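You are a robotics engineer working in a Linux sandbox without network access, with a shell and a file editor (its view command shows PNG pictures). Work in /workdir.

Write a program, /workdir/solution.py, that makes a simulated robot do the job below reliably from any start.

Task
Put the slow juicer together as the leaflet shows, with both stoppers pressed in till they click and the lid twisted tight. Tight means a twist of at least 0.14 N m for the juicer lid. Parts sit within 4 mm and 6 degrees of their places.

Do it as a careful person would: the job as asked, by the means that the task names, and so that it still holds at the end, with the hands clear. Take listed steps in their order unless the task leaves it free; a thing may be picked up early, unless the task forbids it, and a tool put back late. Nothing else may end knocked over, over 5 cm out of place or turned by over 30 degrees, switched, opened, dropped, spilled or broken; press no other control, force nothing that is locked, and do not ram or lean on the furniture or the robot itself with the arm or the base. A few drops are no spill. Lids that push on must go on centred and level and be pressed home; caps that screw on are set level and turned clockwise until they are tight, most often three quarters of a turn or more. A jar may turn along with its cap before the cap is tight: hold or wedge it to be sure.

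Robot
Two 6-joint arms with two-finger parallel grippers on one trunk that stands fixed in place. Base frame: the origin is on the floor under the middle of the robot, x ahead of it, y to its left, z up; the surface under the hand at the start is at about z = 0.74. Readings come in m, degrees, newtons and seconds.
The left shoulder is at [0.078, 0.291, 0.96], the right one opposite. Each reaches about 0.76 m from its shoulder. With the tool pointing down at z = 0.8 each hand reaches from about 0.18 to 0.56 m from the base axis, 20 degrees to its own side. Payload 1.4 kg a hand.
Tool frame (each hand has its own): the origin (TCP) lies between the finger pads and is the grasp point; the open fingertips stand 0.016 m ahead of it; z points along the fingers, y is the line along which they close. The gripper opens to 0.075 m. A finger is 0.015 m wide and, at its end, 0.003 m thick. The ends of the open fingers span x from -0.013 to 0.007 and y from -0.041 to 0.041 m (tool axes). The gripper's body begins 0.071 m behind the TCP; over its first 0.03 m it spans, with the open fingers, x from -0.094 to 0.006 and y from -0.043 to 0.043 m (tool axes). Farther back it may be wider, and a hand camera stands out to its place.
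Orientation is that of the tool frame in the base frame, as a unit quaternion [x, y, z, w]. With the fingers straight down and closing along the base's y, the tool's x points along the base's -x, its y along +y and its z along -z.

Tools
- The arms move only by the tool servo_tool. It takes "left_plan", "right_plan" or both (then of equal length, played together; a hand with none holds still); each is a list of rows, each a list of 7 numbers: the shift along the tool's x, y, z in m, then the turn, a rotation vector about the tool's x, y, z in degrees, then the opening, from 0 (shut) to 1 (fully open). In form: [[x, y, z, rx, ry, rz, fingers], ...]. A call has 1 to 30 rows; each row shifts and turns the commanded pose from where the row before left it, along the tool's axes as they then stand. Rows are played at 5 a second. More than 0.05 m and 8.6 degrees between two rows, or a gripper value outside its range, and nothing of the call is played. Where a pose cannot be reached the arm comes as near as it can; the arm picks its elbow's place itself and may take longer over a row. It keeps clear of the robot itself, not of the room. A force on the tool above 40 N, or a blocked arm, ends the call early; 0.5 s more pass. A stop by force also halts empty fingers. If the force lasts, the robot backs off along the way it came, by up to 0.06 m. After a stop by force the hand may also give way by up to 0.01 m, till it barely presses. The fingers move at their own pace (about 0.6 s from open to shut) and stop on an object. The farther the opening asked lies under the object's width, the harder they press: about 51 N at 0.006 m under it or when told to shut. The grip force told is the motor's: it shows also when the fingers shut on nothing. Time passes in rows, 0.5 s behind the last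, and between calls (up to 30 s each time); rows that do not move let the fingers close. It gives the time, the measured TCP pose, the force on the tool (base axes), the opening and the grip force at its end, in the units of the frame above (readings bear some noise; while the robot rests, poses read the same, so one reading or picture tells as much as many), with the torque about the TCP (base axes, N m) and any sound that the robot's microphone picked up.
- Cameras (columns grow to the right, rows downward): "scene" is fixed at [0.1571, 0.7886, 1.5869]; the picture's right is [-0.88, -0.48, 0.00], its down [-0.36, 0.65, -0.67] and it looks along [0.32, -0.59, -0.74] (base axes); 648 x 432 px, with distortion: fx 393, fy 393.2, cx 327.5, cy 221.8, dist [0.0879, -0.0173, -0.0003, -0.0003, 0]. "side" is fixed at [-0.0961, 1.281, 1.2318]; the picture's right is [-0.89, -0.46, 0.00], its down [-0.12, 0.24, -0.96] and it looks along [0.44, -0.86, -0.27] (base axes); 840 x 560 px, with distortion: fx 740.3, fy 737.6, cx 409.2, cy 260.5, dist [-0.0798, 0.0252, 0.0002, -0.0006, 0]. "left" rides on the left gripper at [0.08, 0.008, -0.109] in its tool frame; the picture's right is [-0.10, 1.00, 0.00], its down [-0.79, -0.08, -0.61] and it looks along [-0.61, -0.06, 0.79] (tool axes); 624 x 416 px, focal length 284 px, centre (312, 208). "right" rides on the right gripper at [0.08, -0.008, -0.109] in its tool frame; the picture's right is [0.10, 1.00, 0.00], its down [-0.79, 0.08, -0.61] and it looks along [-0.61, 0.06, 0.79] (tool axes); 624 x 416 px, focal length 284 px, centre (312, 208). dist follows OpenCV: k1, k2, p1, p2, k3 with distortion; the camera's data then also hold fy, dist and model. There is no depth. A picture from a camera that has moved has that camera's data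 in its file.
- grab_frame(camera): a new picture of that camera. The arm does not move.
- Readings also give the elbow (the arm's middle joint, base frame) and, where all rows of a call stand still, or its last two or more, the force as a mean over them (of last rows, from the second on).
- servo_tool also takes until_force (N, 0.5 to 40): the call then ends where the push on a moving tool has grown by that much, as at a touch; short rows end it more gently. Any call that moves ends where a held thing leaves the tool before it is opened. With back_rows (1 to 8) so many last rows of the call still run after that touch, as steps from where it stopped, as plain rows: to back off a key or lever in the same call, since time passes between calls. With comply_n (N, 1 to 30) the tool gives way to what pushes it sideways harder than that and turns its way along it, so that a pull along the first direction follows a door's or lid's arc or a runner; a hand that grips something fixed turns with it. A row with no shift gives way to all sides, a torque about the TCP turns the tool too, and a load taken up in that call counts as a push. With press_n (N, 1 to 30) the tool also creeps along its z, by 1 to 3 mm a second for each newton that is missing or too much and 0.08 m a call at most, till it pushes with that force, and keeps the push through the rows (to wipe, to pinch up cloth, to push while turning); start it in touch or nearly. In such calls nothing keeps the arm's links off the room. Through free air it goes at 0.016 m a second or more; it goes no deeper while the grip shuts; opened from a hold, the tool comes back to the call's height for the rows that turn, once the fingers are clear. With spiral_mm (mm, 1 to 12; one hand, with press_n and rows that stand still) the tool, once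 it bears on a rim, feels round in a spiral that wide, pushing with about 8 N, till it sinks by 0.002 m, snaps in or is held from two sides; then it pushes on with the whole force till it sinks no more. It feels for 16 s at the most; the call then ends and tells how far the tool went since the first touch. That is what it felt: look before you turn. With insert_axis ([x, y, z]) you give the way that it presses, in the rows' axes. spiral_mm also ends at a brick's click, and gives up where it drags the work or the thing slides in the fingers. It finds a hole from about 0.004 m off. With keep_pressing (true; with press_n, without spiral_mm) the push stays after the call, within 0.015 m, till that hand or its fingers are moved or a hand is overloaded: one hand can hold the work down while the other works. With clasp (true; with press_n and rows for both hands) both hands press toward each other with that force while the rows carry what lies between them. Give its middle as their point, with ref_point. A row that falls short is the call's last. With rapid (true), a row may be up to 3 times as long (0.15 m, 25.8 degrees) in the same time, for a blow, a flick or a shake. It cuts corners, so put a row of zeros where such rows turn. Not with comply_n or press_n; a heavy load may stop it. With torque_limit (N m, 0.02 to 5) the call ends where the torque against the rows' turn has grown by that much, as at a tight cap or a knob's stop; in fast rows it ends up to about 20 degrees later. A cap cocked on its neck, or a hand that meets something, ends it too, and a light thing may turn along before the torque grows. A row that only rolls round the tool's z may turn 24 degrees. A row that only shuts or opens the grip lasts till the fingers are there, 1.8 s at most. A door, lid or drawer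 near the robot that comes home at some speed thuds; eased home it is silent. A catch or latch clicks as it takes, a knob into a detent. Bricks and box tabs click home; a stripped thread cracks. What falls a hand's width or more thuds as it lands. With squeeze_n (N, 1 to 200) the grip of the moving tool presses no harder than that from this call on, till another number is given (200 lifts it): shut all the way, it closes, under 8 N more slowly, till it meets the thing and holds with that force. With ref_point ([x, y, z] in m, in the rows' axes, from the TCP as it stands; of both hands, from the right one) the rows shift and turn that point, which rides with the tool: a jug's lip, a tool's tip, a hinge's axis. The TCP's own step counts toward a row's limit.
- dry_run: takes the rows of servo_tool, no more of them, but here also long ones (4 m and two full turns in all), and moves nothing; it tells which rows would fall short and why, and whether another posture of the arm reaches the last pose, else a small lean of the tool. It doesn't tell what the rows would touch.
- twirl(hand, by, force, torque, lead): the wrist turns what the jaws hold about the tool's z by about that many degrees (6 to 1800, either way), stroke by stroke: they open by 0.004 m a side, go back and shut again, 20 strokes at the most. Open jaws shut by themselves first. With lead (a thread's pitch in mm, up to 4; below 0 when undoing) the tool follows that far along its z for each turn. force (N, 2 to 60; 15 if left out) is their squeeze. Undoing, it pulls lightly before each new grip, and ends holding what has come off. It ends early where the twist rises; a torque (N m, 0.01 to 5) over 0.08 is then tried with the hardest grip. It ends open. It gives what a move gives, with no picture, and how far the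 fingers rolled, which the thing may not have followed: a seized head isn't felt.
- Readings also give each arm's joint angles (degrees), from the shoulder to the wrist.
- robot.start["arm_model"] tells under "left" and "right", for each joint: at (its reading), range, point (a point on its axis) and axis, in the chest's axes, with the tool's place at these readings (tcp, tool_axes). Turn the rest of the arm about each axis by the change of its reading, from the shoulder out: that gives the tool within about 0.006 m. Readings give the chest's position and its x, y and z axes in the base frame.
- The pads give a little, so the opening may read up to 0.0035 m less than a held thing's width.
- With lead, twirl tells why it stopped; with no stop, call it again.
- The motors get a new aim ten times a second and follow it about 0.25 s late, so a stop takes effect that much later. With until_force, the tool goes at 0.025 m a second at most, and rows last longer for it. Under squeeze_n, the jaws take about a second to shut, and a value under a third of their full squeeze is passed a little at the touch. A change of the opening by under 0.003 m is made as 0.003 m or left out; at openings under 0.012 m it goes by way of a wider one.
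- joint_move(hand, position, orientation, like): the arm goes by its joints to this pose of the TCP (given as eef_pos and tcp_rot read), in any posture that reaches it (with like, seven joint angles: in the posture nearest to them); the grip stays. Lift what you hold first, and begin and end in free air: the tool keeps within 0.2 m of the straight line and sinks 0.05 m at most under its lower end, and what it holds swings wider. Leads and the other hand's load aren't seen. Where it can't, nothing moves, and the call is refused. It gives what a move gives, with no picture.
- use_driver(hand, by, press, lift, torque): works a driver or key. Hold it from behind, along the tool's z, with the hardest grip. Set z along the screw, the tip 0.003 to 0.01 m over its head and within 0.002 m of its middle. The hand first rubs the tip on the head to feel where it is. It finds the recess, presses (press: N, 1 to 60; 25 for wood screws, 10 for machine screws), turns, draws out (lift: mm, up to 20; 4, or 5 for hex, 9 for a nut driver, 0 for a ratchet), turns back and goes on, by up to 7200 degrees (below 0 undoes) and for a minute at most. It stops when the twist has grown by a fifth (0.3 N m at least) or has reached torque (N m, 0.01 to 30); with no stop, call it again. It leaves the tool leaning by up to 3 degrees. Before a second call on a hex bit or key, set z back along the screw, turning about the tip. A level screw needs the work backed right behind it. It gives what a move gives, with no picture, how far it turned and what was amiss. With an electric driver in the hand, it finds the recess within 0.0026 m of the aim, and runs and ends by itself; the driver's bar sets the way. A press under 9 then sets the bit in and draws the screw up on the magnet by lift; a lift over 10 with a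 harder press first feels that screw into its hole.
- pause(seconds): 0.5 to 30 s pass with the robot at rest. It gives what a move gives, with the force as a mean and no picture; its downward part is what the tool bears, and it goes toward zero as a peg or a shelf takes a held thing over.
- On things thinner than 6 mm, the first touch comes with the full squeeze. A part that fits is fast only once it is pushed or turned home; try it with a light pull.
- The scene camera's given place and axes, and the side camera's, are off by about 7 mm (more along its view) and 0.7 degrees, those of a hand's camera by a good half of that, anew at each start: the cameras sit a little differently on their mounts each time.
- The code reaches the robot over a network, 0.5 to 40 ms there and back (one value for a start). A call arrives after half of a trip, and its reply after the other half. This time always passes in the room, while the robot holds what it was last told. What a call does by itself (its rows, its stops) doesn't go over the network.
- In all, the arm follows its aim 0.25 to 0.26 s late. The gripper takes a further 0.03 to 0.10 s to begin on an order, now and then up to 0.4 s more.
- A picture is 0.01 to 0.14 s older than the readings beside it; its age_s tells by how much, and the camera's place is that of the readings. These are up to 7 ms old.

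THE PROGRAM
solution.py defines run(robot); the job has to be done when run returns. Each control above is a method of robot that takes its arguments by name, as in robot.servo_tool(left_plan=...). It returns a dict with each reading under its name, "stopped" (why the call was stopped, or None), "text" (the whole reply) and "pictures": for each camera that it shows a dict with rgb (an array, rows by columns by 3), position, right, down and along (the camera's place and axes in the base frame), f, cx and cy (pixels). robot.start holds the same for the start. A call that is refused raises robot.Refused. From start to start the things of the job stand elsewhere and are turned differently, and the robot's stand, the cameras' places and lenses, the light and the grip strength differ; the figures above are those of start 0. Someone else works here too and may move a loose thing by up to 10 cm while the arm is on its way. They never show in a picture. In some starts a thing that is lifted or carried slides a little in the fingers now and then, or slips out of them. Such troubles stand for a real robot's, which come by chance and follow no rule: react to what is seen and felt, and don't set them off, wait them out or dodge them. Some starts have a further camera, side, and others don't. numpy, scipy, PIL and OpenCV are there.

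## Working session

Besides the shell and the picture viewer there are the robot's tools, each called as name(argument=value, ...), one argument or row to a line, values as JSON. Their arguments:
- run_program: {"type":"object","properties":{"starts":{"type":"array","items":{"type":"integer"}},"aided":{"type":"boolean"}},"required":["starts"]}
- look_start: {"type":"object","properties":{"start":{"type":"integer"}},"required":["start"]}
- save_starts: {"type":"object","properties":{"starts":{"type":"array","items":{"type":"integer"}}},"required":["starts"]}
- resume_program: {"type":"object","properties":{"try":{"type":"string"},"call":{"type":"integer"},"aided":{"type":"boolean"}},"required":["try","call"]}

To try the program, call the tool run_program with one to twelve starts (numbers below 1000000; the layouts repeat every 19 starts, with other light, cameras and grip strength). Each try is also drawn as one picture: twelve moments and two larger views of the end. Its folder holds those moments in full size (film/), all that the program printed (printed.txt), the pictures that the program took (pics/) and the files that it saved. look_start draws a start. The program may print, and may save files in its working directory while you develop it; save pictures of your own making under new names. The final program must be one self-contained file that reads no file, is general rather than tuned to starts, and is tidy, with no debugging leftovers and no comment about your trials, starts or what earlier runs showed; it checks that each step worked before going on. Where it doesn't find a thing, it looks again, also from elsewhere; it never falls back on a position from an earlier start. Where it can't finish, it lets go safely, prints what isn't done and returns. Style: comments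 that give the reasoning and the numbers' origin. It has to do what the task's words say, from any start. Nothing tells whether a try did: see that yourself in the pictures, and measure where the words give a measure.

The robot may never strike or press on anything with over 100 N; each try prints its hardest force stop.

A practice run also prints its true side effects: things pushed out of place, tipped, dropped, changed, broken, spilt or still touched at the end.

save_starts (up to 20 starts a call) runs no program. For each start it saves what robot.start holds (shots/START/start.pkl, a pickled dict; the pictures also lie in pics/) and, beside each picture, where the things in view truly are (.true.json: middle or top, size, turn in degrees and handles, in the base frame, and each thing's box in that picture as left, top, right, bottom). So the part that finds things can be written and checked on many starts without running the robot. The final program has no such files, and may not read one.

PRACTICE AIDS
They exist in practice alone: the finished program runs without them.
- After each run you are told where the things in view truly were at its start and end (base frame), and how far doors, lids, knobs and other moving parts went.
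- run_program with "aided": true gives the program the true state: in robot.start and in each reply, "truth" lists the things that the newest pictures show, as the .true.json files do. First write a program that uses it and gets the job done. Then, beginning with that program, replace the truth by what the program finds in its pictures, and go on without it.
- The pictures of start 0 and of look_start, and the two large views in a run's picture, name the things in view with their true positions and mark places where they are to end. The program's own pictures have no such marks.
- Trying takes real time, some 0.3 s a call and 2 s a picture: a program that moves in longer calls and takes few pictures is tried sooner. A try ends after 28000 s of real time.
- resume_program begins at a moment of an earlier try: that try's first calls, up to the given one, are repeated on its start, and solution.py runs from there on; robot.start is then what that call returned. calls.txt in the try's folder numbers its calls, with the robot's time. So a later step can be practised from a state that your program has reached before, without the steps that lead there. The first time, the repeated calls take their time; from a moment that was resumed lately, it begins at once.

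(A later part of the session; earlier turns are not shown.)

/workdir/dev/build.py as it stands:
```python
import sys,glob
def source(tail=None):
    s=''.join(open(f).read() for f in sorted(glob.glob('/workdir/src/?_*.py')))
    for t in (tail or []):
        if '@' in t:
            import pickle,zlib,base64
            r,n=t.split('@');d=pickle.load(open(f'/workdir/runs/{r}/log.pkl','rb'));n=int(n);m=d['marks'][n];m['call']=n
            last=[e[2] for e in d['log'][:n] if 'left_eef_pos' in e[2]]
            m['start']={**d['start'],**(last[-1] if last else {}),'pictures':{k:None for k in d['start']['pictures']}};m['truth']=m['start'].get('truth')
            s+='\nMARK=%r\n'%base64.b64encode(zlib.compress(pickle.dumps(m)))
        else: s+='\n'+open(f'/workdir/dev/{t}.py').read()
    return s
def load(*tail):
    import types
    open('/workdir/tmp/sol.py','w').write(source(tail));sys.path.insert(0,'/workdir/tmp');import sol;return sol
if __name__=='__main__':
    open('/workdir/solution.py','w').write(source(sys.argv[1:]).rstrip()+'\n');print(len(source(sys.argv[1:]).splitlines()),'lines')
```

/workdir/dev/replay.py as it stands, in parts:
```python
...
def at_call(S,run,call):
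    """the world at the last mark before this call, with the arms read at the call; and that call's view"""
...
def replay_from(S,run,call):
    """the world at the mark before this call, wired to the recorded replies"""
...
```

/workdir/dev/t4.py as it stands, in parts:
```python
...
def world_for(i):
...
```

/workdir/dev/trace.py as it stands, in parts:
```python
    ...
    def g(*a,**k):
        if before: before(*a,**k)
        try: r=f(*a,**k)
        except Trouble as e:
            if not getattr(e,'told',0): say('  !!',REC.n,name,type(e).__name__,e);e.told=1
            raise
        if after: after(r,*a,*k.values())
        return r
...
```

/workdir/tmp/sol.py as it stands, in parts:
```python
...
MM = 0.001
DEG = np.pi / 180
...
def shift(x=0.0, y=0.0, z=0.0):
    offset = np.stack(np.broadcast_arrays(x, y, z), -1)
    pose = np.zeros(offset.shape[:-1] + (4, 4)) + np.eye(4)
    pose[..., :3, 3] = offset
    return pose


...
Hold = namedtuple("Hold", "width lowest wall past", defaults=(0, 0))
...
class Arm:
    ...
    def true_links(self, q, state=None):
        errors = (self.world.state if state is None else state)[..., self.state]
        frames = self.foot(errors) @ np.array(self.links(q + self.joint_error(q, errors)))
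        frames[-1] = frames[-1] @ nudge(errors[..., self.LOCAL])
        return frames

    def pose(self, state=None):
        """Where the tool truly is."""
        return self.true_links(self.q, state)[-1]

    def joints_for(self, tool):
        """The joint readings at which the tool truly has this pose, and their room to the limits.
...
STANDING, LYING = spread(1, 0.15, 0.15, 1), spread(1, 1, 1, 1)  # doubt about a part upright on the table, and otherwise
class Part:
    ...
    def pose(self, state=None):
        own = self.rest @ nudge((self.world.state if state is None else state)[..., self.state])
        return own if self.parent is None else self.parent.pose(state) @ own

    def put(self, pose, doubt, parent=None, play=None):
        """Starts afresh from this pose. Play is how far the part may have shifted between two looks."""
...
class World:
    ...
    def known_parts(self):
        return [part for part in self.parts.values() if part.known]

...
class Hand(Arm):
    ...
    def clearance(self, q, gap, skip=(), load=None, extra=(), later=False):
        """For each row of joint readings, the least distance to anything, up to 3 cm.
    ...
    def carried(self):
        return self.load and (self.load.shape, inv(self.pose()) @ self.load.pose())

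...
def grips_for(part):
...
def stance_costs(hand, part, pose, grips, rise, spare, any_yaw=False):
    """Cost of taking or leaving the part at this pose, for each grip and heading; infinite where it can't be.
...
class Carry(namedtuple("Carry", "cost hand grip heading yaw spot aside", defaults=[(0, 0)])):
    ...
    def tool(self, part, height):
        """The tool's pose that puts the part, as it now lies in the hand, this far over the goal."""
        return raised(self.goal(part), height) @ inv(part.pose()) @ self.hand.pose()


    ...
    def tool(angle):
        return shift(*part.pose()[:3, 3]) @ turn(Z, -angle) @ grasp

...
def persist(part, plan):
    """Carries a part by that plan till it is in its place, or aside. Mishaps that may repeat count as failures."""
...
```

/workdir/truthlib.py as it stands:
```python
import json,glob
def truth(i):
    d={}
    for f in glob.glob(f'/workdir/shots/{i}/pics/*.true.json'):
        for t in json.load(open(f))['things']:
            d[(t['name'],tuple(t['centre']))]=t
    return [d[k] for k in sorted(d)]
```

run_program(
  starts=[72,58,66,64,67,69],
  aided=true,
)

```text
start 72: the program ran to its end; ended at 450 s after 277 calls; force stops 0; side effects: none; picture: runs/031_start72/film.png
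truly, at the start (base frame, m): juicer base middle [0.621, 0.042, 0.818], turned 1.0 degrees; juice cup middle [0.577, -0.338, 0.783], turned -75.0 degrees; pulp cup middle [0.326, -0.199, 0.783], turned -99.0 degrees; cup sieve middle [0.327, -0.054, 0.752], turned 159.0 degrees; juicer bowl middle [0.712, 0.285, 0.769], turned 178.0 degrees; shaft seal middle [0.419, -0.272, 0.744], turned -45.0 degrees; wiper cage middle [0.418, 0.274, 0.773], turned 5.0 degrees; juicing screen middle [0.49, 0.454, 0.779], turned -140.0 degrees; auger middle [0.365, 0.075, 0.784], turned 49.0 degrees; hopper middle [0.477, -0.485, 0.762], turned 124.0 degrees; pusher middle [0.492, -0.369, 0.788], turned 129.0 degrees; spout stopper middle [0.376, -0.394, 0.75], turned 72.0 degrees; spout stopper middle [0.353, -0.345, 0.75], turned 106.0 degrees; juicer lid middle [0.478, -0.131, 0.792], turned 97.0 degrees
truly, at the end (base frame, m): juicer base middle [0.497, 0.081, 0.818], turned -5.0 degrees; juice cup middle [0.596, 0.072, 0.795], turned 9.0 degrees; pulp cup middle [0.401, 0.09, 0.795], turned -77.0 degrees; cup sieve middle [0.595, 0.072, 0.836], turned -177.0 degrees; juicer bowl middle [0.496, 0.08, 0.894], turned -6.0 degrees; shaft seal middle [0.497, 0.081, 0.873], turned -11.0 degrees; wiper cage middle [0.418, 0.274, 0.773], turned 5.0 degrees; juicing screen middle [0.49, 0.454, 0.779], turned -140.0 degrees; auger middle [0.462, -0.238, 0.784], turned 9.0 degrees; hopper middle [0.477, -0.485, 0.762], turned 124.0 degrees; pusher middle [0.492, -0.369, 0.788], turned 129.0 degrees; spout stopper middle [0.376, -0.394, 0.75], turned 72.0 degrees; spout stopper middle [0.353, -0.345, 0.75], turned 106.0 degrees; juicer lid middle [0.478, -0.131, 0.792], turned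 97.0 degrees
Giving up, as the seal doesn't get into its place. Not done: seal, cage, screen, auger, pulp stopper, juice stopper, lid, hopper, pusher
aug? <pulled 104 [496.2 79.8]> pulcup juicup sie bow? bow [241 the seal isn't where it was] sea? [276 no hand can take the seal to its place] [276 no hand can take the seal to its place] [276 no hand can take the seal to its place] [276 no hand can take the seal to its place] [276 no hand can take the seal to its place] [276 no hand can take the seal to its place] [276 no hand can take the seal to its place] [276 no hand can take the seal to its place] [276 no hand can take the seal to its place] [276 no hand can take the seal to its place] [276 the seal doesn't get into its place]
OFF cage[ -95.5  185.4 -129. ] t0 y10; screen[ -39.5  371.  -129. ] t0 y0; auger[  -7.1 -320.8 -137. ] t0 y0; lid[  -0.5 -212.8 -175.3] t0 y0; hopper[  29.4 -565.6 -265. ] t0 y0; pusher[  34.2 -448.7 -231. ] t0 y0; stopper[   0.8 -483.7 -146. ] t0 y0; stopper[ -26.4 -436.9 -146. ] t0 y0 | calls 277 real 605 cpu 156

start 58: the program ran to its end; ended at 546 s after 309 calls; force stops 0; side effects: none; picture: runs/031_start58/film.png
truly, at the start (base frame, m): juicer base middle [0.55, 0.101, 0.818], turned 5.0 degrees; juice cup middle [0.422, -0.285, 0.783], turned -109.0 degrees; pulp cup middle [0.383, 0.234, 0.783], turned 15.0 degrees; cup sieve middle [0.35, 0.155, 0.752], turned -90.0 degrees; juicer bowl middle [0.602, 0.351, 0.769], turned -140.0 degrees; shaft seal middle [0.329, -0.094, 0.744], turned -48.0 degrees; wiper cage middle [0.407, 0.432, 0.773], turned -82.0 degrees; juicing screen middle [0.414, 0.619, 0.779], turned 107.0 degrees; auger middle [0.42, -0.039, 0.784], turned -65.0 degrees; hopper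 middle [0.631, -0.296, 0.762], turned 136.0 degrees; pusher middle [0.418, -0.127, 0.788], turned -78.0 degrees; spout stopper middle [0.351, 0.094, 0.75], turned -50.0 degrees; spout stopper middle [0.336, -0.148, 0.75], turned 129.0 degrees; juicer lid middle [0.622, -0.065, 0.792], turned -91.0 degrees
truly, at the end (base frame, m): juicer base middle [0.55, 0.101, 0.818], turned 5.0 degrees; juice cup middle [0.647, 0.11, 0.795], turned -35.0 degrees; pulp cup middle [0.452, 0.093, 0.795], turned 0.0 degrees; cup sieve middle [0.35, 0.155, 0.752], turned -90.0 degrees; juicer bowl middle [0.616, 0.275, 0.769], turned -139.0 degrees; shaft seal middle [0.329, -0.094, 0.744], turned -48.0 degrees; wiper cage middle [0.407, 0.432, 0.773], turned -82.0 degrees; juicing screen middle [0.414, 0.619, 0.779], turned 107.0 degrees; auger middle [0.42, -0.039, 0.784], turned -65.0 degrees; hopper middle [0.631, -0.296, 0.762], turned 136.0 degrees; pusher middle [0.418, -0.127, 0.788], turned -78.0 degrees; spout stopper middle [0.351, 0.094, 0.75], turned -50.0 degrees; spout stopper middle [0.336, -0.148, 0.75], turned 129.0 degrees; juicer lid middle [0.622, -0.065, 0.792], turned -91.0 degrees
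Giving up, as the juice cup doesn't get into its place. Not done: juice cup, sieve, bowl, seal, cage, screen, auger, pulp stopper, juice stopper, lid, hopper, pusher
pulcup juicup? [99 the left hand finds no free way] juicup? [125 the left hand finds no free way] juicup? [151 the left hand finds no free way] juicup? juicup? juicup? [230 the left hand can't reach that far] [230 there is no place to put the juice cup down] x <sought 308 juice cup> [308 no hand can take the juice cup to its place] [308 no hand can take the juice cup to its place] [308 no hand can take the juice cup to its place] [308 no hand can take the juice cup to its place] [308 no hand can take the juice cup to its place] [308 the juice cup doesn't get into its place]
OFF sieve[-293.1   71.2  -84. ] t0 y0; bowl[  80.9  167.6 -125. ] t0 y-144; seal[-237.2 -175.  -129. ] t0 y0; cage[-113.6  342.2 -129. ] t0 y-87; screen[ -90.3  527.9 -129. ] t0 y0; auger[-141.7 -128.1 -137. ] t0 y0; lid[  57.3 -171.6 -175.3] t0 y0; hopper[  46.1 -402.5 -265. ] t0 y0; pusher[-151.4 -215.6 -231. ] t0 y0; stopper[-119.    10.4 -146. ] t0 y0; stopper[-155.  -229.4 -146. ] t0 y0 | calls 309 real 683 cpu 215

start 66: the program ran to its end; ended at 336 s after 201 calls; force stops 0; side effects: none; picture: runs/031_start66/film.png
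truly, at the start (base frame, m): juicer base middle [0.57, -0.01, 0.818], turned -90.0 degrees; juice cup middle [0.56, -0.396, 0.783], turned -105.0 degrees; pulp cup middle [0.751, 0.002, 0.783], turned 51.0 degrees; cup sieve middle [0.416, 0.004, 0.752], turned 71.0 degrees; juicer bowl middle [0.739, 0.33, 0.769], turned 42.0 degrees; shaft seal middle [0.402, -0.34, 0.744], turned -1.0 degrees; wiper cage middle [0.429, 0.241, 0.773], turned -107.0 degrees; juicing screen middle [0.451, 0.371, 0.779], turned -80.0 degrees; auger middle [0.418, -0.12, 0.784], turned 9.0 degrees; hopper middle [0.414, -0.235, 0.762], turned -35.0 degrees; pusher middle [0.369, -0.404, 0.788], turned 49.0 degrees; spout stopper middle [0.455, -0.407, 0.75], turned 59.0 degrees; spout stopper middle [0.539, -0.256, 0.75], turned -150.0 degrees; juicer lid middle [0.656, -0.27, 0.792], turned -6.0 degrees
truly, at the end (base frame, m): juicer base middle [0.57, -0.01, 0.818], turned -90.0 degrees; juice cup middle [0.57, -0.107, 0.795], turned -45.0 degrees; pulp cup middle [0.571, 0.087, 0.795], turned 2.0 degrees; cup sieve middle [0.571, -0.105, 0.836], turned 70.0 degrees; juicer bowl middle [0.569, -0.011, 0.894], turned -89.0 degrees; shaft seal middle [0.57, -0.01, 0.873], turned 36.0 degrees; wiper cage middle [0.429, 0.241, 0.773], turned -107.0 degrees; juicing screen middle [0.451, 0.371, 0.779], turned -80.0 degrees; auger middle [0.418, -0.12, 0.784], turned 9.0 degrees; hopper middle [0.414, -0.235, 0.762], turned -35.0 degrees; pusher middle [0.369, -0.404, 0.788], turned 49.0 degrees; spout stopper middle [0.455, -0.407, 0.75], turned 59.0 degrees; spout stopper middle [0.539, -0.256, 0.75], turned -150.0 degrees; juicer lid middle [0.656, -0.27, 0.792], turned -6.0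 degrees
Giving up, as the seal doesn't get into its place. Not done: seal, cage, screen, auger, pulp stopper, juice stopper, lid, hopper, pusher
pulcup juicup sie bow? bow sea? [200 no hand can take the seal to its place] [200 no hand can take the seal to its place] [200 no hand can take the seal to its place] [200 no hand can take the seal to its place] [200 no hand can take the seal to its place] [200 no hand can take the seal to its place] [200 no hand can take the seal to its place] [200 no hand can take the seal to its place] [200 no hand can take the seal to its place] [200 no hand can take the seal to its place] [200 no hand can take the seal to its place] [200 the seal doesn't get into its place]
OFF sieve[-3.6  1.  -0. ] t0 y0; cage[-251. -141. -129.] t0 y-17; screen[-381. -119. -129.] t0 y0; auger[ 110. -152. -137.] t0 y0; lid[ 260.    86.  -175.3] t0 y0; hopper[ 225. -156. -265.] t0 y0; pusher[ 394. -201. -231.] t0 y0; stopper[ 317.1 -115.  -146. ] t0 y0; stopper[ 166.1  -31.  -146. ] t0 y0 | calls 201 real 475 cpu 122

start 64: the program ran to its end; ended at 726 s after 513 calls; force stops 0; side effects: none; picture: runs/031_start64/film.png
truly, at the start (base frame, m): juicer base middle [0.555, 0.076, 0.818], turned -99.0 degrees; juice cup middle [0.386, -0.375, 0.783], turned -148.0 degrees; pulp cup middle [0.379, 0.2, 0.783], turned 104.0 degrees; cup sieve middle [0.389, 0.096, 0.752], turned 16.0 degrees; juicer bowl middle [0.597, 0.425, 0.769], turned -113.0 degrees; shaft seal middle [0.431, 0.009, 0.744], turned 71.0 degrees; wiper cage middle [0.363, 0.328, 0.773], turned -107.0 degrees; juicing screen middle [0.371, 0.502, 0.779], turned -151.0 degrees; auger middle [0.409, -0.091, 0.784], turned 83.0 degrees; hopper middle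 [0.592, -0.372, 0.762], turned -36.0 degrees; pusher middle [0.445, -0.255, 0.788], turned -8.0 degrees; spout stopper middle [0.316, 0.024, 0.75], turned -146.0 degrees; spout stopper middle [0.301, 0.12, 0.75], turned -37.0 degrees; juicer lid middle [0.599, -0.185, 0.792], turned -78.0 degrees
truly, at the end (base frame, m): juicer base middle [0.555, 0.076, 0.818], turned -99.0 degrees; juice cup middle [0.541, -0.019, 0.795], turned -87.0 degrees; pulp cup middle [0.571, 0.173, 0.795], turned 76.0 degrees; cup sieve middle [0.542, -0.019, 0.836], turned -2.0 degrees; juicer bowl middle [0.556, 0.077, 0.894], turned -99.0 degrees; wiper cage middle [0.556, 0.077, 0.902], turned -99.0 degrees; juicing screen middle [0.556, 0.076, 0.908], turned 171.0 degrees; auger middle [0.555, 0.076, 0.921], turned 90.0 degrees; hopper middle [0.557, 0.077, 1.027], turned 11.0 degrees; pusher middle [0.557, 0.077, 1.019], turned 33.0 degrees; spout stopper middle [0.569, 0.156, 0.896], turned -115.0 degrees; spout stopper middle [0.543, -0.002, 0.896], turned -57.0 degrees; juicer lid middle [0.556, 0.077, 0.967], turned 122.0 degrees
pulcup juicup [89 the sieve isn't where it was] <sought 110 sieve at[435.> sie bow sea cag x scr aug pulsto juisto lid [427 the right hand can't reach that far] [427 the right hand can't reach that far] x <sought 452 hopper off[-1.2> hop pus
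OFF sieve[-2.7  2.  -0. ] t0 y0 | calls 513 real 993 cpu 95

start 67: the program ran to its end; ended at 737 s after 550 calls; force stops 0; side effects: none; picture: runs/031_start67/film.png
truly, at the start (base frame, m): juicer base middle [0.549, 0.17, 0.818], turned 5.0 degrees; juice cup middle [0.407, -0.197, 0.783], turned -62.0 degrees; pulp cup middle [0.318, 0.246, 0.783], turned -34.0 degrees; cup sieve middle [0.344, 0.061, 0.752], turned -75.0 degrees; juicer bowl middle [0.53, 0.393, 0.769], turned -171.0 degrees; shaft seal middle [0.366, -0.106, 0.744], turned 148.0 degrees; wiper cage middle [0.331, 0.37, 0.773], turned 70.0 degrees; juicing screen middle [0.335, 0.601, 0.779], turned -145.0 degrees; auger middle [0.405, -0.358, 0.784], turned -77.0 degrees; hopper middle [0.548, -0.307, 0.762], turned -163.0 degrees; pusher middle [0.374, -0.03, 0.788], turned -5.0 degrees; spout stopper middle [0.555, 0.052, 0.75], turned -156.0 degrees; spout stopper middle [0.476, 0.017, 0.75], turned 45.0 degrees; juicer lid middle [0.533, -0.142, 0.792], turned 14.0 degrees
truly, at the end (base frame, m): juicer base middle [0.549, 0.17, 0.818], turned 5.0 degrees; juice cup middle [0.648, 0.177, 0.795], turned -22.0 degrees; pulp cup middle [0.453, 0.161, 0.795], turned -40.0 degrees; cup sieve middle [0.648, 0.176, 0.836], turned -50.0 degrees; juicer bowl middle [0.55, 0.17, 0.894], turned 4.0 degrees; shaft seal middle [0.549, 0.17, 0.873], turned 165.0 degrees; wiper cage middle [0.55, 0.169, 0.902], turned 4.0 degrees; juicing screen middle [0.55, 0.17, 0.908], turned 146.0 degrees; auger middle [0.549, 0.17, 0.921], turned -47.0 degrees; hopper middle [0.549, 0.17, 1.027], turned -103.0 degrees; pusher middle [0.55, 0.17, 1.019], turned 19.0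 degrees; spout stopper middle [0.47, 0.164, 0.896], turned -151.0 degrees; spout stopper middle [0.629, 0.175, 0.896], turned 79.0 degrees; juicer lid middle [0.55, 0.17, 0.967], turned -132.0 degrees
pulcup [73 the left hand finds no free way] juicup? [99 the left hand finds no free way] juicup? juicup sie bow? bow sea cag scr x aug pulsto juisto lid hop? hop pus
all seated | calls 550 real 968 cpu 105

start 69: the program ran to its end; ended at 730 s after 540 calls; force stops 0; side effects: none; picture: runs/031_start69/film.png
truly, at the start (base frame, m): juicer base middle [0.57, 0.14, 0.818], turned -90.0 degrees; juice cup middle [0.439, -0.19, 0.783], turned -37.0 degrees; pulp cup middle [0.704, 0.134, 0.783], turned 145.0 degrees; cup sieve middle [0.416, 0.179, 0.752], turned 39.0 degrees; juicer bowl middle [0.615, 0.454, 0.769], turned -61.0 degrees; shaft seal middle [0.438, -0.082, 0.744], turned -57.0 degrees; wiper cage middle [0.416, 0.394, 0.773], turned -73.0 degrees; juicing screen middle [0.433, 0.543, 0.779], turned -90.0 degrees; auger middle [0.445, 0.022, 0.784], turned -72.0 degrees; hopper middle [0.653, -0.35, 0.762], turned 143.0 degrees; pusher middle [0.36, -0.238, 0.788], turned -87.0 degrees; spout stopper middle [0.522, -0.13, 0.75], turned 103.0 degrees; spout stopper middle [0.325, -0.167, 0.75], turned 29.0 degrees; juicer lid middle [0.639, -0.102, 0.792], turned -82.0 degrees
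truly, at the end (base frame, m): juicer base middle [0.57, 0.14, 0.818], turned -90.0 degrees; juice cup middle [0.57, 0.043, 0.795], turned -16.0 degrees; pulp cup middle [0.569, 0.237, 0.795], turned 153.0 degrees; cup sieve middle [0.57, 0.043, 0.836], turned 19.0 degrees; juicer bowl middle [0.57, 0.141, 0.894], turned -91.0 degrees; shaft seal middle [0.57, 0.14, 0.873], turned -23.0 degrees; wiper cage middle [0.571, 0.141, 0.902], turned -92.0 degrees; juicing screen middle [0.571, 0.14, 0.908], turned -151.0 degrees; auger middle [0.57, 0.14, 0.921], turned -84.0 degrees; hopper middle [0.57, 0.141, 1.027], turned -152.0 degrees; pusher middle [0.571, 0.141, 1.019], turned -46.0 degrees; spout stopper middle [0.569, 0.061, 0.896], turned 122.0 degrees; spout stopper middle [0.572, 0.221, 0.896], turned 77.0 degrees; juicer lid middle [0.57, 0.141, 0.967], turned 115.0 degrees
[38 no hand can take the pulp cup to its place] [38 no hand can take the pulp cup to its place] [38 no hand can take the pulp cup to its place] [38 no hand can take the pulp cup to its place] [38 no hand can take the pulp cup to its place] pulcup? pulcup juicup sie bow sea cag scr aug pulsto x x x x x x juisto lid hop? hop pus
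all seated | calls 540 real 1046 cpu 185
```

```bash
cd /workdir; grep -n -A200 "== .* seal" runs/031_start72/trace.txt | head -48 | cut -c1-170; echo; grep -A100 "== .* seal" runs/031_start66/trace.txt | head -16 | cut -c1-170; echo; grep -B3 -A3 pulled runs/031_start72/trace.txt | cut -c1-170
```

```text
73:== 236 seal right tilt30 cost8.4 via [ 340. -100.]
74-    look 239 q0.74 n62 j2 L1  at[ 414. -274.    0.] err[-4 -1 -1] foot0 tilt0 gap43.0
75-  !! 241 confirm Lost the seal isn't where it was
76-  relocated 245 seal  at[ 366. -292.    0.] err[-4 -1 -1] foot0 tilt0
77:== 245 seal right tilt35 cost6.1 
78-    look 247 q0.75 n60 j1 L1  at[ 366. -292.    0.] err[-4 -1 -1] foot0 tilt0 gap43.0
79-    look 249 q0.70 n65 j0 L1  at[ 366. -292.    0.] err[-4 -1 -1] foot0 tilt0 gap43.0
80-    look 252 q0.53 n67 j1 L1  at[ 366. -292.    0.] err[-4 -1 -1] foot0 tilt0 gap43.0
81-    held 256 q0.45 n43 j2 L1  at[ 366. -292.   39.] err[-5  0 -1] foot39 tilt0 gap24.8
82-    held 258 q0.43 n43 j5 L1  off[ 4.  -0.7 71.1] lean1 err[ 0  0 -2] foot200 tilt1 gap24.8
83-    held 261 q0.46 n43 j4 L1  off[ 1.1 -0.7 36.2] lean0 err[ 0  0 -2] foot166 tilt0 gap24.8
84-    held 265 q0.46 n47 j1 L1  off[ 0.4  0.5 23.4] lean0 err[ 1  1 -2] foot154 tilt0 gap26.2
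85-  descend 265 True aside [0. 0.] F [2. 3. 4.]
86-  finished 272 True  off[ -4.2  -4.4 -11.9] lean2 err[ -4  -4 -13] foot129 tilt0 F [-1. -0. 23.] T [ 0.6 -2.1 -0.1]
87-    look 276 q0.00 n0 j-1 L0S  off[ -4.2  -4.4 -11.9] lean2 err[ -4  -4 -13] foot129 tilt0 gap35.0
88-  moved 276 seal False
89:== 276 seal left tilt28 costinf 
90-  !! 276 take NoWay no hand can take the seal to its place
91:== 276 seal left tilt31 costinf 
92-  !! 276 take NoWay no hand can take the seal to its place
93:== 276 seal left tilt31 costinf 
94-  !! 276 take NoWay no hand can take the seal to its place
95:== 276 seal left tilt30 costinf 
96-  !! 276 take NoWay no hand can take the seal to its place
97:== 276 seal left tilt28 costinf 
98-  !! 276 take NoWay no hand can take the seal to its place
99:== 276 seal left tilt31 costinf 
100-  !! 276 take NoWay no hand can take the seal to its place
101:== 276 seal left tilt28 costinf 
102-  !! 276 take NoWay no hand can take the seal to its place
103:== 276 seal left tilt28 costinf 
104-  !! 276 take NoWay no hand can take the seal to its place
105:== 276 seal left tilt31 costinf 
106-  !! 276 take NoWay no hand can take the seal to its place
107:== 276 seal left tilt31 costinf 
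108-  !! 276 take NoWay no hand can take the seal to its place
109-  !! 276 persist Trouble the seal doesn't get into its place

== 167 seal right tilt35 cost6.0 
    look 170 q0.77 n57 j1 L1  at[ 395. -343.    0.] err[-1 -1 -1] foot0 tilt0 gap42.6
    look 172 q0.73 n63 j0 L1  at[ 395. -343.    0.] err[-1 -1 -1] foot0 tilt0 gap42.6
    look 175 q0.58 n65 j0 L1  at[ 395. -343.   -0.] err[-1 -1 -1] foot0 tilt0 gap42.6
    held 179 q0.51 n40 j3 L1  at[ 396. -344.   39.] err[-1 -2 -1] foot39 tilt0 gap24.6
    held 181 q0.54 n41 j2 L1  off[ 0.8 -0.2 71.3] lean1 err[ 1  1 -1] foot200 tilt1 gap24.6
    held 184 q0.57 n41 j1 L1  off[-0.5 -0.2 34.9] lean0 err[ 1  0 -1] foot164 tilt1 gap24.6
    held 189 q0.47 n43 j4 L1  off[ 1.4  1.2 23.1] lean0 err[ 1  0 -3] foot153 tilt1 gap25.1
  descend 189 True aside [0. 0.] F [2. 2. 4.]
  finished 196 True  off[ -4.4  -4.4 -12.1] lean2 err[ -4  -4 -13] foot129 tilt1 F [ 3.  2. 23.] T [-3.4  2.   0.6]
    look 200 q0.00 n0 j-1 L0S  off[ -4.4  -4.4 -12.1] lean2 err[ -4  -4 -13] foot129 tilt0 gap34.5
  moved 200 seal False
== 200 seal left tilt28 costinf 
  !! 200 take NoWay no hand can take the seal to its place
== 200 seal left tilt31 costinf 
  !! 200 take NoWay no hand can take the seal to its place

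    look 67 q0.48 n307 j2 L1  err[0 0 0] foot0 tilt0 gap20.3
    look 70 q0.42 n231 j2 L1  err[0 0 0] foot0 tilt0 gap20.3
    look 96 q0.51 n364 j4 L1  err[0 0 0] foot0 tilt0 gap20.3
  pulled 104 [496.2  79.8] -6 over-21 [[0.497, 0.081, 0.818], -5.0]
== 104 pulp cup left tilt30 cost1.2 
    look 107 q0.61 n149 j2 L1  at[ 322. -199.    0.] err[-4  1 -1] foot0 tilt0 gap74.2
    look 109 q0.63 n172 j3 L1  at[ 322. -200.    0.] err[-4  1 -1] foot0 tilt0 gap74.2
```

```bash
cd /workdir; grep -A200 "== .* juice cup" runs/031_start58/trace.txt | grep -v "    look" | head -70 | cut -c1-150; echo;  grep -A24 "== .* hopper" runs/031_start64/trace.txt | head -24| cut -c1-150
```

```text
== 62 juice cup right tilt25 cost7.6 via [340.  20.]
    held 74 q0.61 n67 j1 L1  at[ 410. -288.   41.] err[-4  0  0] foot39 tilt0 gap55.7
    held 76 q0.64 n67 j1 L1  at[342.  17.  35.] err[-2  1  0] foot34 tilt1 gap55.7
    held 79 q0.63 n67 j0 L1  at[340.  19.  10.] err[-2  1  0] foot9 tilt1 gap55.7
    held 83 q0.63 n67 j0 L1  at[341.  21.   1.] err[-2  0  0] foot0 tilt0 gap55.7
  descend 83 True aside [0. 0.] F [ 0. -1.  4.]
  moved 87 juice cup False
== 87 juice cup left tilt35 cost5.5 
    held 99 q0.60 n74 j3 L1  at[341.  25.  39.] err[-2  2  0] foot38 tilt1 gap4.2
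  !! 99 bring NoWay the left hand finds no free way
    held 101 q0.64 n74 j4 L1  at[341.  26.  76.] err[-1  2  0] foot75 tilt1 gap4.2
    held 103 q0.65 n74 j2 L1  at[340.  22.  36.] err[-1  1  0] foot35 tilt1 gap4.2
    held 106 q0.64 n74 j2 L1  at[340.  20.  10.] err[-1  2 -1] foot9 tilt1 gap4.2
    held 110 q0.65 n74 j0 L1  at[342.  17.   0.] err[-1  1 -1] foot0 tilt0 gap4.2
  descend 110 True aside [0. 0.] F [-1.  1.  4.]
  moved 114 juice cup False
== 114 juice cup left tilt32 cost6.4 
    held 125 q0.64 n73 j4 L1  at[340.  21.  37.] err[-1  1 -2] foot36 tilt1 gap4.5
  !! 125 bring NoWay the left hand finds no free way
    held 127 q0.65 n73 j2 L1  at[339.  20.  75.] err[-2  1 -1] foot73 tilt1 gap4.5
    held 129 q0.63 n73 j1 L1  at[340.  18.  37.] err[-2  2 -1] foot36 tilt1 gap4.5
    held 132 q0.64 n73 j1 L1  at[340.  19.  10.] err[-1  2 -1] foot9 tilt1 gap4.5
    held 136 q0.66 n73 j0 L1  at[345.  15.   0.] err[-2  2 -1] foot0 tilt0 gap4.5
  descend 136 True aside [0. 0.] F [-2.  1.  3.]
  moved 140 juice cup False
== 140 juice cup left tilt34 cost5.8 
    held 151 q0.64 n73 j4 L1  at[347.  16.  38.] err[-2  1  0] foot37 tilt1 gap4.5
  !! 151 bring NoWay the left hand finds no free way
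    held 153 q0.61 n74 j1 L1  at[346.  17.  77.] err[-2  2  0] foot75 tilt1 gap4.5
    held 155 q0.63 n73 j3 L1  at[459. 238.  35.] err[1 2 0] foot34 tilt1 gap4.5
    held 158 q0.65 n74 j1 L1  at[460. 240.   9.] err[ 0  2 -1] foot8 tilt1 gap4.5
    held 163 q0.65 n74 j0 L1  at[461. 241.   0.] err[ 0  2 -1] foot0 tilt0 gap4.5
  descend 163 True aside [0. 0.] F [-1.  0.  3.]
  moved 167 juice cup False
== 167 juice cup left tilt34 cost7.8 
    held 178 q0.64 n74 j1 L1  at[460. 242.  38.] err[ 1  2 -1] foot37 tilt1 gap4.5
    held 180 q0.38 n24 j21 L1  off[-2.3  1.  19.6] lean1 err[9 4 4] foot27 tilt1 gap4.5
    held 183 q0.41 n12 j15 L3  off[ 0.3 -0.  13.3] lean0 err[8 4 2] foot21 tilt1 gap4.5
    held 191 q0.00 n0 j-1 L7  off[7.5 3.2 1.3] lean2 err[ 9  4 -4] foot13 tilt6 gap5.0
  descend 191 True aside [0. 0.] F [2. 1. 6.]
  moved 195 juice cup False
== 195 juice cup left tilt35 cost9.5 
    held 206 q0.53 n53 j1 L1  off[ 4.5  3.5 35.9] lean3 err[ 6 -2 -2] foot48 tilt1 gap4.8
    held 208 q0.52 n32 j1 L1  off[-3.7  0.3 17.5] lean0 err[8 0 0] foot28 tilt3 gap4.8
    held 211 q0.54 n24 j7 L1  off[-1.9 -0.8  9. ] lean0 err[ 6 -2 -1] foot20 tilt2 gap4.5
    held 217 q0.55 n22 j3 L1  off[ 6.  -1.9  0. ] lean1 err[ 7 -2 -2] foot12 tilt2 gap4.8
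  descend 217 True aside [0. 0.] F [ 4. -1.  0.]
  moved 221 juice cup False
== 221 juice cup left tilt32 cost10.3 
  !! 230 bring NoWay the left hand can't reach that far
  !! 230 plan_way_out NoWay there is no place to put the juice cup down
    held 235 q0.25 n42 j-1 L7  off[11.7  5.6 -2.9] lean2 err[13  6 -6] foot11 tilt6 gap5.3
  descend 235 False aside [0 0] F [ 4. -1.  5.]
  sought 308 juice cup  at[558. -65.  23.] err[ -44 -190  -22] foot12 tilt0 lean76
  relocated 308 juice cup  at[558. -65.  23.] err[ -44 -190  -22] foot12 tilt0
== 308 juice cup left tilt31 costinf 
  !! 308 take NoWay no hand can take the juice cup to its place
== 308 juice cup left tilt28 costinf 
  !! 308 take NoWay no hand can take the juice cup to its place
== 308 juice cup left tilt28 costinf 
  !! 308 take NoWay no hand can take the juice cup to its place
== 308 juice cup left tilt31 costinf 
  !! 308 take NoWay no hand can take the juice cup to its place
== 308 juice cup left tilt31 costinf 
  !! 308 take NoWay no hand can take the juice cup to its place
  !! 308 persist Trouble the juice cup doesn't get into its place

== 413 hopper right tilt55 cost4.4 
    look 416 q0.54 n182 j2 L1  at[ 592. -376.   -0.] err[-1 -1 -2] foot0 tilt0 gap21.8
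    look 418 q0.53 n207 j1 L1  at[ 592. -376.   -0.] err[-1 -1 -2] foot0 tilt0 gap21.8
    look 421 q0.46 n170 j1 L1  at[ 592. -376.   -0.] err[-1 -1 -2] foot0 tilt0 gap21.8
    held 425 q0.69 n181 j4 L1  at[ 590. -374.   39.] err[ 0 -1 -1] foot36 tilt2 gap3.7
    held 427 q0.74 n185 j1 L1  off[-2.6 -3.1 29.1] lean0 err[ 0  1 -2] foot294 tilt0 gap3.7
  !! 427 bring NoWay the right hand can't reach that far
  !! 427 bring NoWay the right hand can't reach that far
    held 435 q0.74 n184 j24 L1  off[-0.6 -1.3 -0.4] lean1 err[ 0 -1 -3] foot264 tilt2 gap3.7
  descend 435 False aside [0 0] F [-2. -2. -0.]
  sought 452 hopper  off[-1.2 -0.7  0.5] lean0 err[ 0  0 -1] foot265 tilt0 lean0
  relocated 452 hopper  off[-1.2 -0.7  0.5] lean0 err[ 0  0 -1] foot265 tilt0
== 452 hopper left tilt47 cost4.3 
    look 455 q0.64 n182 j1 L1  off[-1.3 -0.5  0.4] lean0 err[ 0  0 -1] foot265 tilt0 gap14.3
    look 457 q0.65 n217 j7 L1  off[-1.6 -0.9  0.3] lean0 err[ 0  0 -1] foot265 tilt0 gap14.3
    look 460 q0.62 n218 j1 L1  off[-1.6 -0.7  0.2] lean0 err[-1  0 -2] foot265 tilt0 gap14.3
    held 465 q0.60 n210 j6 L1  off[-1.8 -1.2 42.2] lean3 err[-1 -1 -2] foot304 tilt3 gap3.1
    held 467 q0.59 n209 j0 L1  off[ 0.2  1.  30.5] lean1 err[-1 -1 -1] foot295 tilt1 gap3.1
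    held 470 q0.60 n209 j0 L1  off[-0.5  0.4 20.4] lean1 err[-1 -1 -1] foot284 tilt1 gap3.1
    held 476 q0.61 n211 j5 L1  off[-0.8 -0.4 -0. ] lean1 err[ 0 -1 -2] foot265 tilt0 gap3.1
  descend 476 True aside [0. 0.] F [ 2. -2.  4.]
    look 480 q0.64 n159 j0 L1  off[-0.4  0.3  0.1] lean0 err[ 0  0 -2] foot265 tilt0 gap13.9
  moved 480 hopper True
== 480 pusher left tilt60 cost1.8 
```

```bash
cd /workdir; for s in 66 64; do sed -n '/== .* juice cup/,/== .* bowl/p' runs/031_start$s/trace.txt | grep -A12 "off\[" | grep -v "at\[" | cut -c1-130 | tail -18; echo; done; sed -n '/== .* juice stopper/,/== .* lid/p' runs/031_start69/trace.txt | cut -c1-140 | tail -34; grep "== .* pulp cup" runs/031_start69/trace.txt; cat dev/replay.py
```

```text
    held 76 q0.54 n70 j1 L1  off[ 0.6 -1.3 17.9] lean0 err[ 0 -1  0] foot29 tilt1 gap55.9
    held 79 q0.56 n70 j0 L1  off[-1.5 -1.4  9.9] lean0 err[-2 -1  1] foot21 tilt0 gap55.9
    held 83 q0.57 n63 j3 L1  off[-0.7  0.7  1. ] lean0 err[-1 -1  0] foot12 tilt0 gap55.9
  descend 83 True aside [0. 0.] F [-2. -1.  1.]
    look 87 q0.65 n66 j1 L1  off[-1.2 -0.7  1.1] lean0 err[-2 -2  0] foot12 tilt0 gap66.7
  moved 87 juice cup True
== 87 sieve right tilt30 cost1.1 
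    held 100 q0.49 n193 j1 L1  off[ 0.8 -1.8 28.8] lean0 err[-1 -2 -1] foot112 tilt0 gap56.6
    held 103 q0.48 n193 j0 L1  off[ 0.1 -0.4 20.6] lean0 err[-1 -1 -1] foot104 tilt0 gap56.6
    held 109 q0.37 n189 j4 L1  off[ 1.6  1.2 -0.2] lean0 err[-1 -2 -1] foot83 tilt0 gap56.6
  descend 109 True aside [0. 0.] F [5. 2. 3.]
    look 113 q0.57 n187 j0 L1  off[1.5 1.3 0.2] lean0 err[-1 -2 -1] foot83 tilt0 gap67.4
  moved 113 sieve True
== 113 bowl left tilt50 cost8.8 via [620. 280.]

    held 76 q0.59 n71 j2 L1  off[-0.1 -0.9 18.1] lean0 err[-1 -2  0] foot29 tilt1 gap56.1
    held 79 q0.58 n71 j1 L1  off[ 0.1 -1.  11.4] lean1 err[-1 -2  0] foot22 tilt1 gap56.1
    held 83 q0.63 n65 j9 L1  off[0.1 0.5 0.7] lean0 err[-1 -2  0] foot12 tilt1 gap56.1
  descend 83 True aside [0. 0.] F [-1. -1.  6.]
    look 87 q0.76 n68 j3 L1  off[-1.1 -1.1  0. ] lean0 err[-1 -3 -1] foot12 tilt0 gap67.0
  moved 87 juice cup True
== 87 sieve right tilt30 cost1.0 
  !! 89 confirm Lost the sieve isn't where it was
== 110 sieve right tilt35 cost1.1 
    held 123 q0.54 n185 j0 L1  off[-1.   2.6 30.3] lean1 err[-1 -1 -1] foot113 tilt1 gap57.1
    held 126 q0.54 n185 j0 L1  off[ 0.3  0.3 21.3] lean1 err[-1 -1 -1] foot104 tilt1 gap57.1
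    held 132 q0.46 n185 j0 L1  off[ 1.9  0.9 -0.2] lean0 err[-1 -1 -2] foot83 tilt0 gap57.1
  descend 132 True aside [0. 0.] F [3. 1. 4.]
    look 136 q0.63 n195 j0 L1  off[ 2.  1. -0.] lean0 err[-1 -1 -1] foot83 tilt0 gap68.0
  moved 136 sieve True
== 136 bowl left tilt30 cost2.6 

== 319 juice stopper right tilt45 cost1.3 
    look 322 q0.66 n61 j1 L1  at[ 524. -127.   -0.] err[ 1 -1 -1] foot0 tilt0 gap43.3
    look 324 q0.61 n62 j2 L1  at[ 524. -127.   -0.] err[ 1 -1 -1] foot0 tilt0 gap43.3
    look 327 q0.39 n58 j4 L1  at[ 524. -127.   -0.] err[ 1 -1 -1] foot0 tilt0 gap43.3
    held 331 q0.50 n36 j2 L1  at[ 525. -127.   37.] err[ 1  0 -1] foot37 tilt0 gap21.5
    held 333 q0.37 n38 j1 L1  off[-0.2  0.3 22.1] lean0 err[ 1  0 -1] foot169 tilt2 gap22.2
    held 336 q0.35 n38 j1 L1  off[-0.8 -0.1 13.5] lean1 err[ 0  1 -1] foot160 tilt2 gap22.6
    held 341 q0.37 n22 j5 L3  off[1.7 1.  4.2] lean1 err[ 0  1 -1] foot150 tilt3 gap22.6
  descend 341 False aside [0. 0.] F [-2. -2.  1.]
    held 344 q0.34 n34 j1 L1  off[0.7 0.4 9.5] lean1 err[ 0  0 -1] foot155 tilt3 gap22.6
    held 348 q0.40 n20 j4 L3  off[ 0.4 -0.8  3.5] lean1 err[ 0  0 -1] foot149 tilt3 gap22.6
  descend 348 False aside [0. 0.] F [ 1. -1.  0.]
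    held 351 q0.46 n30 j1 L1  off[ 2.4 -0.8 12. ] lean1 err[ 0  0 -1] foot158 tilt3 gap22.6
    held 356 q0.60 n25 j0 L0S  off[2.6 0.5 5.3] lean1 err[ 0  0 -1] foot151 tilt4 gap22.6
  descend 356 False aside [1.8 0. ] F [-3. -2.  4.]
    held 359 q0.39 n30 j2 L1  off[-1.9 -0.9  8. ] lean0 err[-1  0 -1] foot153 tilt3 gap22.6
    held 364 q0.37 n22 j3 L3  off[0.9 0.7 4.5] lean1 err[-1  0 -1] foot150 tilt4 gap22.6
  descend 364 False aside [-1.5  1.1] F [-0. -1.  3.]
    held 367 q0.37 n29 j1 L1  off[-0.4  0.4  8. ] lean1 err[-1 -2 -1] foot153 tilt4 gap22.6
    held 371 q0.36 n18 j1 L1  off[ 0.5 -1.2  3.7] lean1 err[-1 -1 -1] foot149 tilt4 gap22.6
  descend 371 False aside [ 0.6 -1.7] F [1. 1. 4.]
    held 374 q0.47 n29 j1 L1  off[ 1.6 -0.  12.4] lean1 err[-1  0 -1] foot158 tilt4 gap22.6
    held 379 q0.33 n30 j2 L1  off[4.3 3.8 6.5] lean2 err[-2  0 -1] foot152 tilt5 gap22.6
  descend 379 False aside [0.6 1.7] F [-5. -2.  3.]
    held 382 q0.38 n30 j2 L1  off[-1.8  0.3  8.8] lean1 err[ 0 -1  0] foot153 tilt4 gap22.6
    held 387 q0.33 n16 j1 L1  off[-1.1 -1.6  1.7] lean1 err[-2 -1 -1] foot147 tilt4 gap22.6
  descend 387 True aside [-1.5 -1.1] F [-3. -2. -0.]
   [390]  {'heard': 'snap'}
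  finished 390 True  off[-4.   3.4 -3.8] lean0 err[-6  2 -4] foot146 tilt1 F [-0. -6. 13.] T [-1.9 -0.5 -0.4]
  moved 393 juice stopper True
== 393 lid left tilt60 cost3.7 
== 38 pulp cup left tilt30 costinf 
== 38 pulp cup left tilt28 costinf 
== 38 pulp cup left tilt31 costinf 
== 38 pulp cup left tilt31 costinf 
== 38 pulp cup left tilt30 costinf 
== 38 pulp cup left tilt52 cost14.5 via [ 360. -100.]
== 62 pulp cup left tilt57 cost2.1 
import sys,pickle,glob,cv2,numpy as np
sys.path.insert(0,'/workdir/dev');sys.path.insert(0,'/workdir')
class Fake:
    def __init__(s,start): s.start=start
def survey(S,start):
    """world + views from a recorded survey"""
    d=pickle.load(open(glob.glob(f'/workdir/runs/01[78]_start{start}/log.pkl')[0],'rb'))
    W=S.World(Fake(d['start']));views=[];truth={}
    for h in W.arms:
        W.fit_fingers(W.view(h.name,d['start']['pictures'][h.name]))
    for t in d['start']['truth']: truth[(t['name'],tuple(t['centre']))]=t
    for n,k,r in d['log']:
        if 'left_eef_pos' in r:
            for h in W.arms: h.read(r)
        for t in r.get('truth') or []: truth[(t['name'],tuple(t['centre']))]=t
        for c,p in r['pictures'].items():
            p=dict(p,rgb=cv2.imdecode(p['rgb'],1));v=W.view(c,p);v.rgb=p['rgb'];views.append(v)
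    return W,views,list(truth.values())
class Replay:
    """plays a recorded try back from a mark, whatever the program asks"""
    def __init__(s,d,n): s.d=d;s.n=n;s.start=d['start']
    def __getattr__(s,name):
        def call(**k):
            nm,kk,r=s.d['log'][s.n];s.n+=1
            assert nm==name,(s.n,nm,name)
            return dict(r,pictures={c:dict(p,rgb=cv2.imdecode(p['rgb'],1)) for c,p in r['pictures'].items()})
        return call
def at_call(S,run,call):
    """the world at the last mark before this call, with the arms read at the call; and that call's view"""
    d=pickle.load(open(f'/workdir/runs/{run}/log.pkl','rb'));n=max(k for k in d['marks'] if k<call);m=d['marks'][n]
    W=S.World(Fake(d['start']));W.table=m['table'];W.state=m['state'];W.covariance=m['cov'];by={**W.parts,**{a.name:a for a in W.arms},None:None}
    for k,x in m['parts'].items(): vars(W.parts[k]).update(x,parent=by[x['parent']])
    for a in W.arms: x=m['arms'][a.name];vars(a).update(x,load=by[x['load']])
    last=[e[2] for e in d['log'][:call] if 'left_eef_pos' in e[2]][-1]
    for a in W.arms: a.read(last)
    v=None
    for c,p in d['log'][call-1][2]['pictures'].items():
        p=dict(p,rgb=cv2.imdecode(p['rgb'],1));v=W.view(c,p);v.rgb=p['rgb']
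    return W,v,d
def replay_from(S,run,call):
    """the world at the mark before this call, wired to the recorded replies"""
    d=pickle.load(open(f'/workdir/runs/{run}/log.pkl','rb'));n=max(k for k in d['marks'] if k<call);m=d['marks'][n]
    R=Replay(d,n);R.Refused=KeyError;W=S.World(R);W.table=m['table'];W.state=m['state'];W.covariance=m['cov'];by={**W.parts,**{a.name:a for a in W.arms},None:None}
    for k,x in m['parts'].items(): vars(W.parts[k]).update(x,parent=by[x['parent']])
    last=[e[2] for e in d['log'][:n] if 'left_eef_pos' in e[2]][-1]
    for a in W.arms: x=m['arms'][a.name];vars(a).update(x,load=by[x['load']]);a.read(last)
    return W,R,next(W.parts[k] for k in S.STEPS if not W.parts[k].done)
```

```bash
cd /workdir/dev; cat > t31.py <<'E'
from t4 import *
import sol
H=[Hold(56.5,63),Hold(3,70,26.8),Hold(56.5,70,0,-4),Hold(3,74,26.8,-3),Hold(3,77,26.8,0),Hold(56.5,74,0,0),Hold(56.5,77,0,-3),Hold(3,77,26.8,-6)]
for i,n,dx in[(12,'pulp cup',0),(12,'pulp cup',.006),(9,'pulp cup',0),(9,'pulp cup',.006)]:
    W=world_for(i);p=W.parts[n]
    for q in W.known_parts(): q.put(shift(dx)@q.pose(),STANDING)
    print(i,dx,p.pose()[:2,3]*1000,end=': ')
    for h in H:
        p.step=p.step._replace(holds=[h]);g=grips_for(p)
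        c=np.array([stance_costs(a,p,p.pose(),g,.04,9*MM) for a in W.arms])+np.array([[x.cost] for x in g]);a,k,hh=np.unravel_index(c.argmin(),c.shape)
        print('%.1f/%d %s%.0f'%(c.min(),np.isfinite(c).sum(),'lr'[a],np.arccos(-g[k].tool[2,2])/DEG),end=' | ')
    print()
# hopper: which limit?
W,v,d=at_call(S,'031_start64',427);p=W.parts['hopper'];h=W.arms[1]
print(h.q/DEG,h.joints_for(h.pose())[1]/DEG)
for dz in(0,-.003,-.01,-.03): print(dz,h.joints_for(shift(.0026,.0031,dz)@h.pose())[0]/DEG,h.joints_for(shift(.0026,.0031,dz)@h.pose())[1]/DEG)
E
OMP_NUM_THREADS=1 timeout 550 python3 t31.py; cat calls.py
```

```text
12 0 [704. 134.]: inf/0 l30 | 5.7/1 l50 | inf/0 l30 | 4.4/1 l50 | 1.7/6 l50 | inf/0 l30 | inf/0 l30 | 3.0/4 l50 | 
12 0.006 [710. 134.]: inf/0 l30 | inf/0 l30 | inf/0 l30 | inf/0 l30 | 2.1/4 l50 | inf/0 l30 | inf/0 l30 | 3.2/2 l50 | 
9 0 [751.   2.]: inf/0 l30 | inf/0 l30 | 4.9/1 l70 | inf/0 l30 | inf/0 l30 | 4.5/1 l70 | 3.5/4 l70 | inf/0 l30 | 
9 0.006 [757.   2.]: inf/0 l30 | inf/0 l30 | inf/0 l30 | inf/0 l30 | inf/0 l30 | inf/0 l30 | 8.1/1 l75 | inf/0 l30 | 
[ 36.4  49.5  22.7  53.6 102.    9.7] 0.07734238507147428
0 [ 36.5  51.2  19.7  55.  102.1   9.7] -2.0791235634460454
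-0.003 [ 36.5  51.5  19.7  54.7 102.1   9.7] -0.9288811015381769
-0.01 [ 36.5  48.   28.1  49.8 102.1   9.8] 1.7245491046861878
-0.03 [ 36.5  43.4  41.5  41.  102.2   9.8] 9.062810760306832
import sys,pickle,numpy as np
np.set_printoptions(precision=1,suppress=True,linewidth=200)
d=pickle.load(open(f'runs/{sys.argv[1]}/log.pkl','rb'));a,b=int(sys.argv[2]),int(sys.argv[3]);names=sys.argv[4:]
for i,(n,k,r) in enumerate(d['log'],1):
    if a<=i<=b:
        s='%d %s'%(i,n[:5])
        for h in('left','right'):
            if h+'_plan' in k: s+=' %s%d pos%s gap%.1f/%.0fN F%s Tz%.2f'%(h[0],len(k[h+'_plan']),(np.array(r[h+'_eef_pos'])-[0,0,.74])*1000,r[h+'_finger_gap']*1000,r[h+'_finger_force'],np.round(r[h+'_wrist_force']).astype(int),r[h+'_ft_torque'][2])
        for t in r.get('truth') or []:
            if any(x in t['name'] for x in names): s+=' | %s %s %.0f/%s y%.0f'%(t['name'][-5:],(np.array(t['centre'][:2])*1000).astype(int),(t['foot_top_z'][0]-.74)*1000,t['tilt'],t['yaw'])
        print(s,r.get('heard') or '',(r.get('stopped') or '')[15:60])
```

```bash
cd /workdir/dev; cat > t32.py <<'E'
from t4 import *
import sol,copy
cases=[]
for run,call in[('031_start58',99),('031_start67',73),('031_start67',99)]:
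    W,R,p=replay_from(S,run,call);keep=Hand.route
    class Stop(Exception): pass
    def route(s,goal):
        if R.n>=call: cases.append((s,goal));raise Stop
        return keep(s,goal)
    Hand.route=route
    try: persist(p,plan_carry)
    except Stop: pass
    Hand.route=keep
    h,goal=cases[-1];T=h.true_links(goal)[-1];load=h.carried()
    print(run,call,'goal',T[:3,3]*1000,goal/DEG,'clear',h.clearance(np.array([h.q,goal]),h.gap,load=load)*1000)
    for name,d in[('up',(0,0,1)),('left',(0,1,0)),('back',(-1,0,0)),('leftup',(0,.7,.7))]:
        q,room=h.joints_for(shift(*np.outer(d,np.arange(0,.16,.02)))@T);print(' ',name,'room',np.round(room/DEG),'clear',np.round(h.clearance(q,h.gap,load=load)*1000))
    h.world.robot=None
pickle.dump(cases,open('/workdir/tmp/cases.pkl','wb'))
E
OMP_NUM_THREADS=1 timeout 550 python3 t32.py
```

```text
031_start58 99 goal [644.6 134.5 858.1] [16.7 60.4 44.5 37.1 91.7  2.5] clear [30.  10.5]
  up room [ 12.   8.   4.  -1.  -6. -11. -17. -23.] clear [11. 11. 12. 12.  7.  1.  8. 23.]
  left room [12. 15. 18. 20. 22. 24. 25. 25.] clear [11. 15. 15. 16. 21. 22. 30. 30.]
  back room [12. 24. 36. 48. 61. 69. 71. 70.] clear [11.  1.  0.  0.  0.  0.  0.  0.]
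  leftup room [12. 12. 11. 10.  8.  6.  4.  1.] clear [11. 13. 18. 23. 30. 30. 30. 30.]
031_start67 73 goal [644.  200.8 855.3] [ 7.8 60.4 45.4 40.  83.2 -8.7] clear [30.  10.5]
  up room [ 12.   8.   4.   0.  -5. -10. -16. -22.] clear [11. 11. 12. 13.  8.  2.  9. 24.]
  left room [12. 13. 15. 15. 15. 15. 14. 12.] clear [11. 15. 15. 16. 21. 22. 30. 30.]
  back room [12. 25. 37. 50. 63. 67. 69. 68.] clear [11.  1.  0.  0.  1.  1.  0.  0.]
  leftup room [12. 11.  9.  7.  4.  1. -3. -7.] clear [11. 13. 17. 24. 30. 30. 30. 30.]
031_start67 99 goal [639.5 200.5 856.6] [ 9.1 62.1 41.2 44.4 90.   0.3] clear [30.  11.5]
  up room [  9.   5.   1.  -3.  -8. -14. -19. -26.] clear [11. 11. 12.  9.  4.  1.  7. 21.]
  left room [ 9. 11. 12. 13. 14. 14. 14. 13.] clear [11. 14. 15. 16. 21. 22. 30. 30.]
  back room [ 9. 21. 34. 47. 59. 63. 65. 68.] clear [11.  0.  0.  0.  0.  0.  0.  0.]
  leftup room [ 9.  8.  6.  4.  2. -1. -4. -8.] clear [11. 13. 18. 24. 30. 30. 30. 30.]
```

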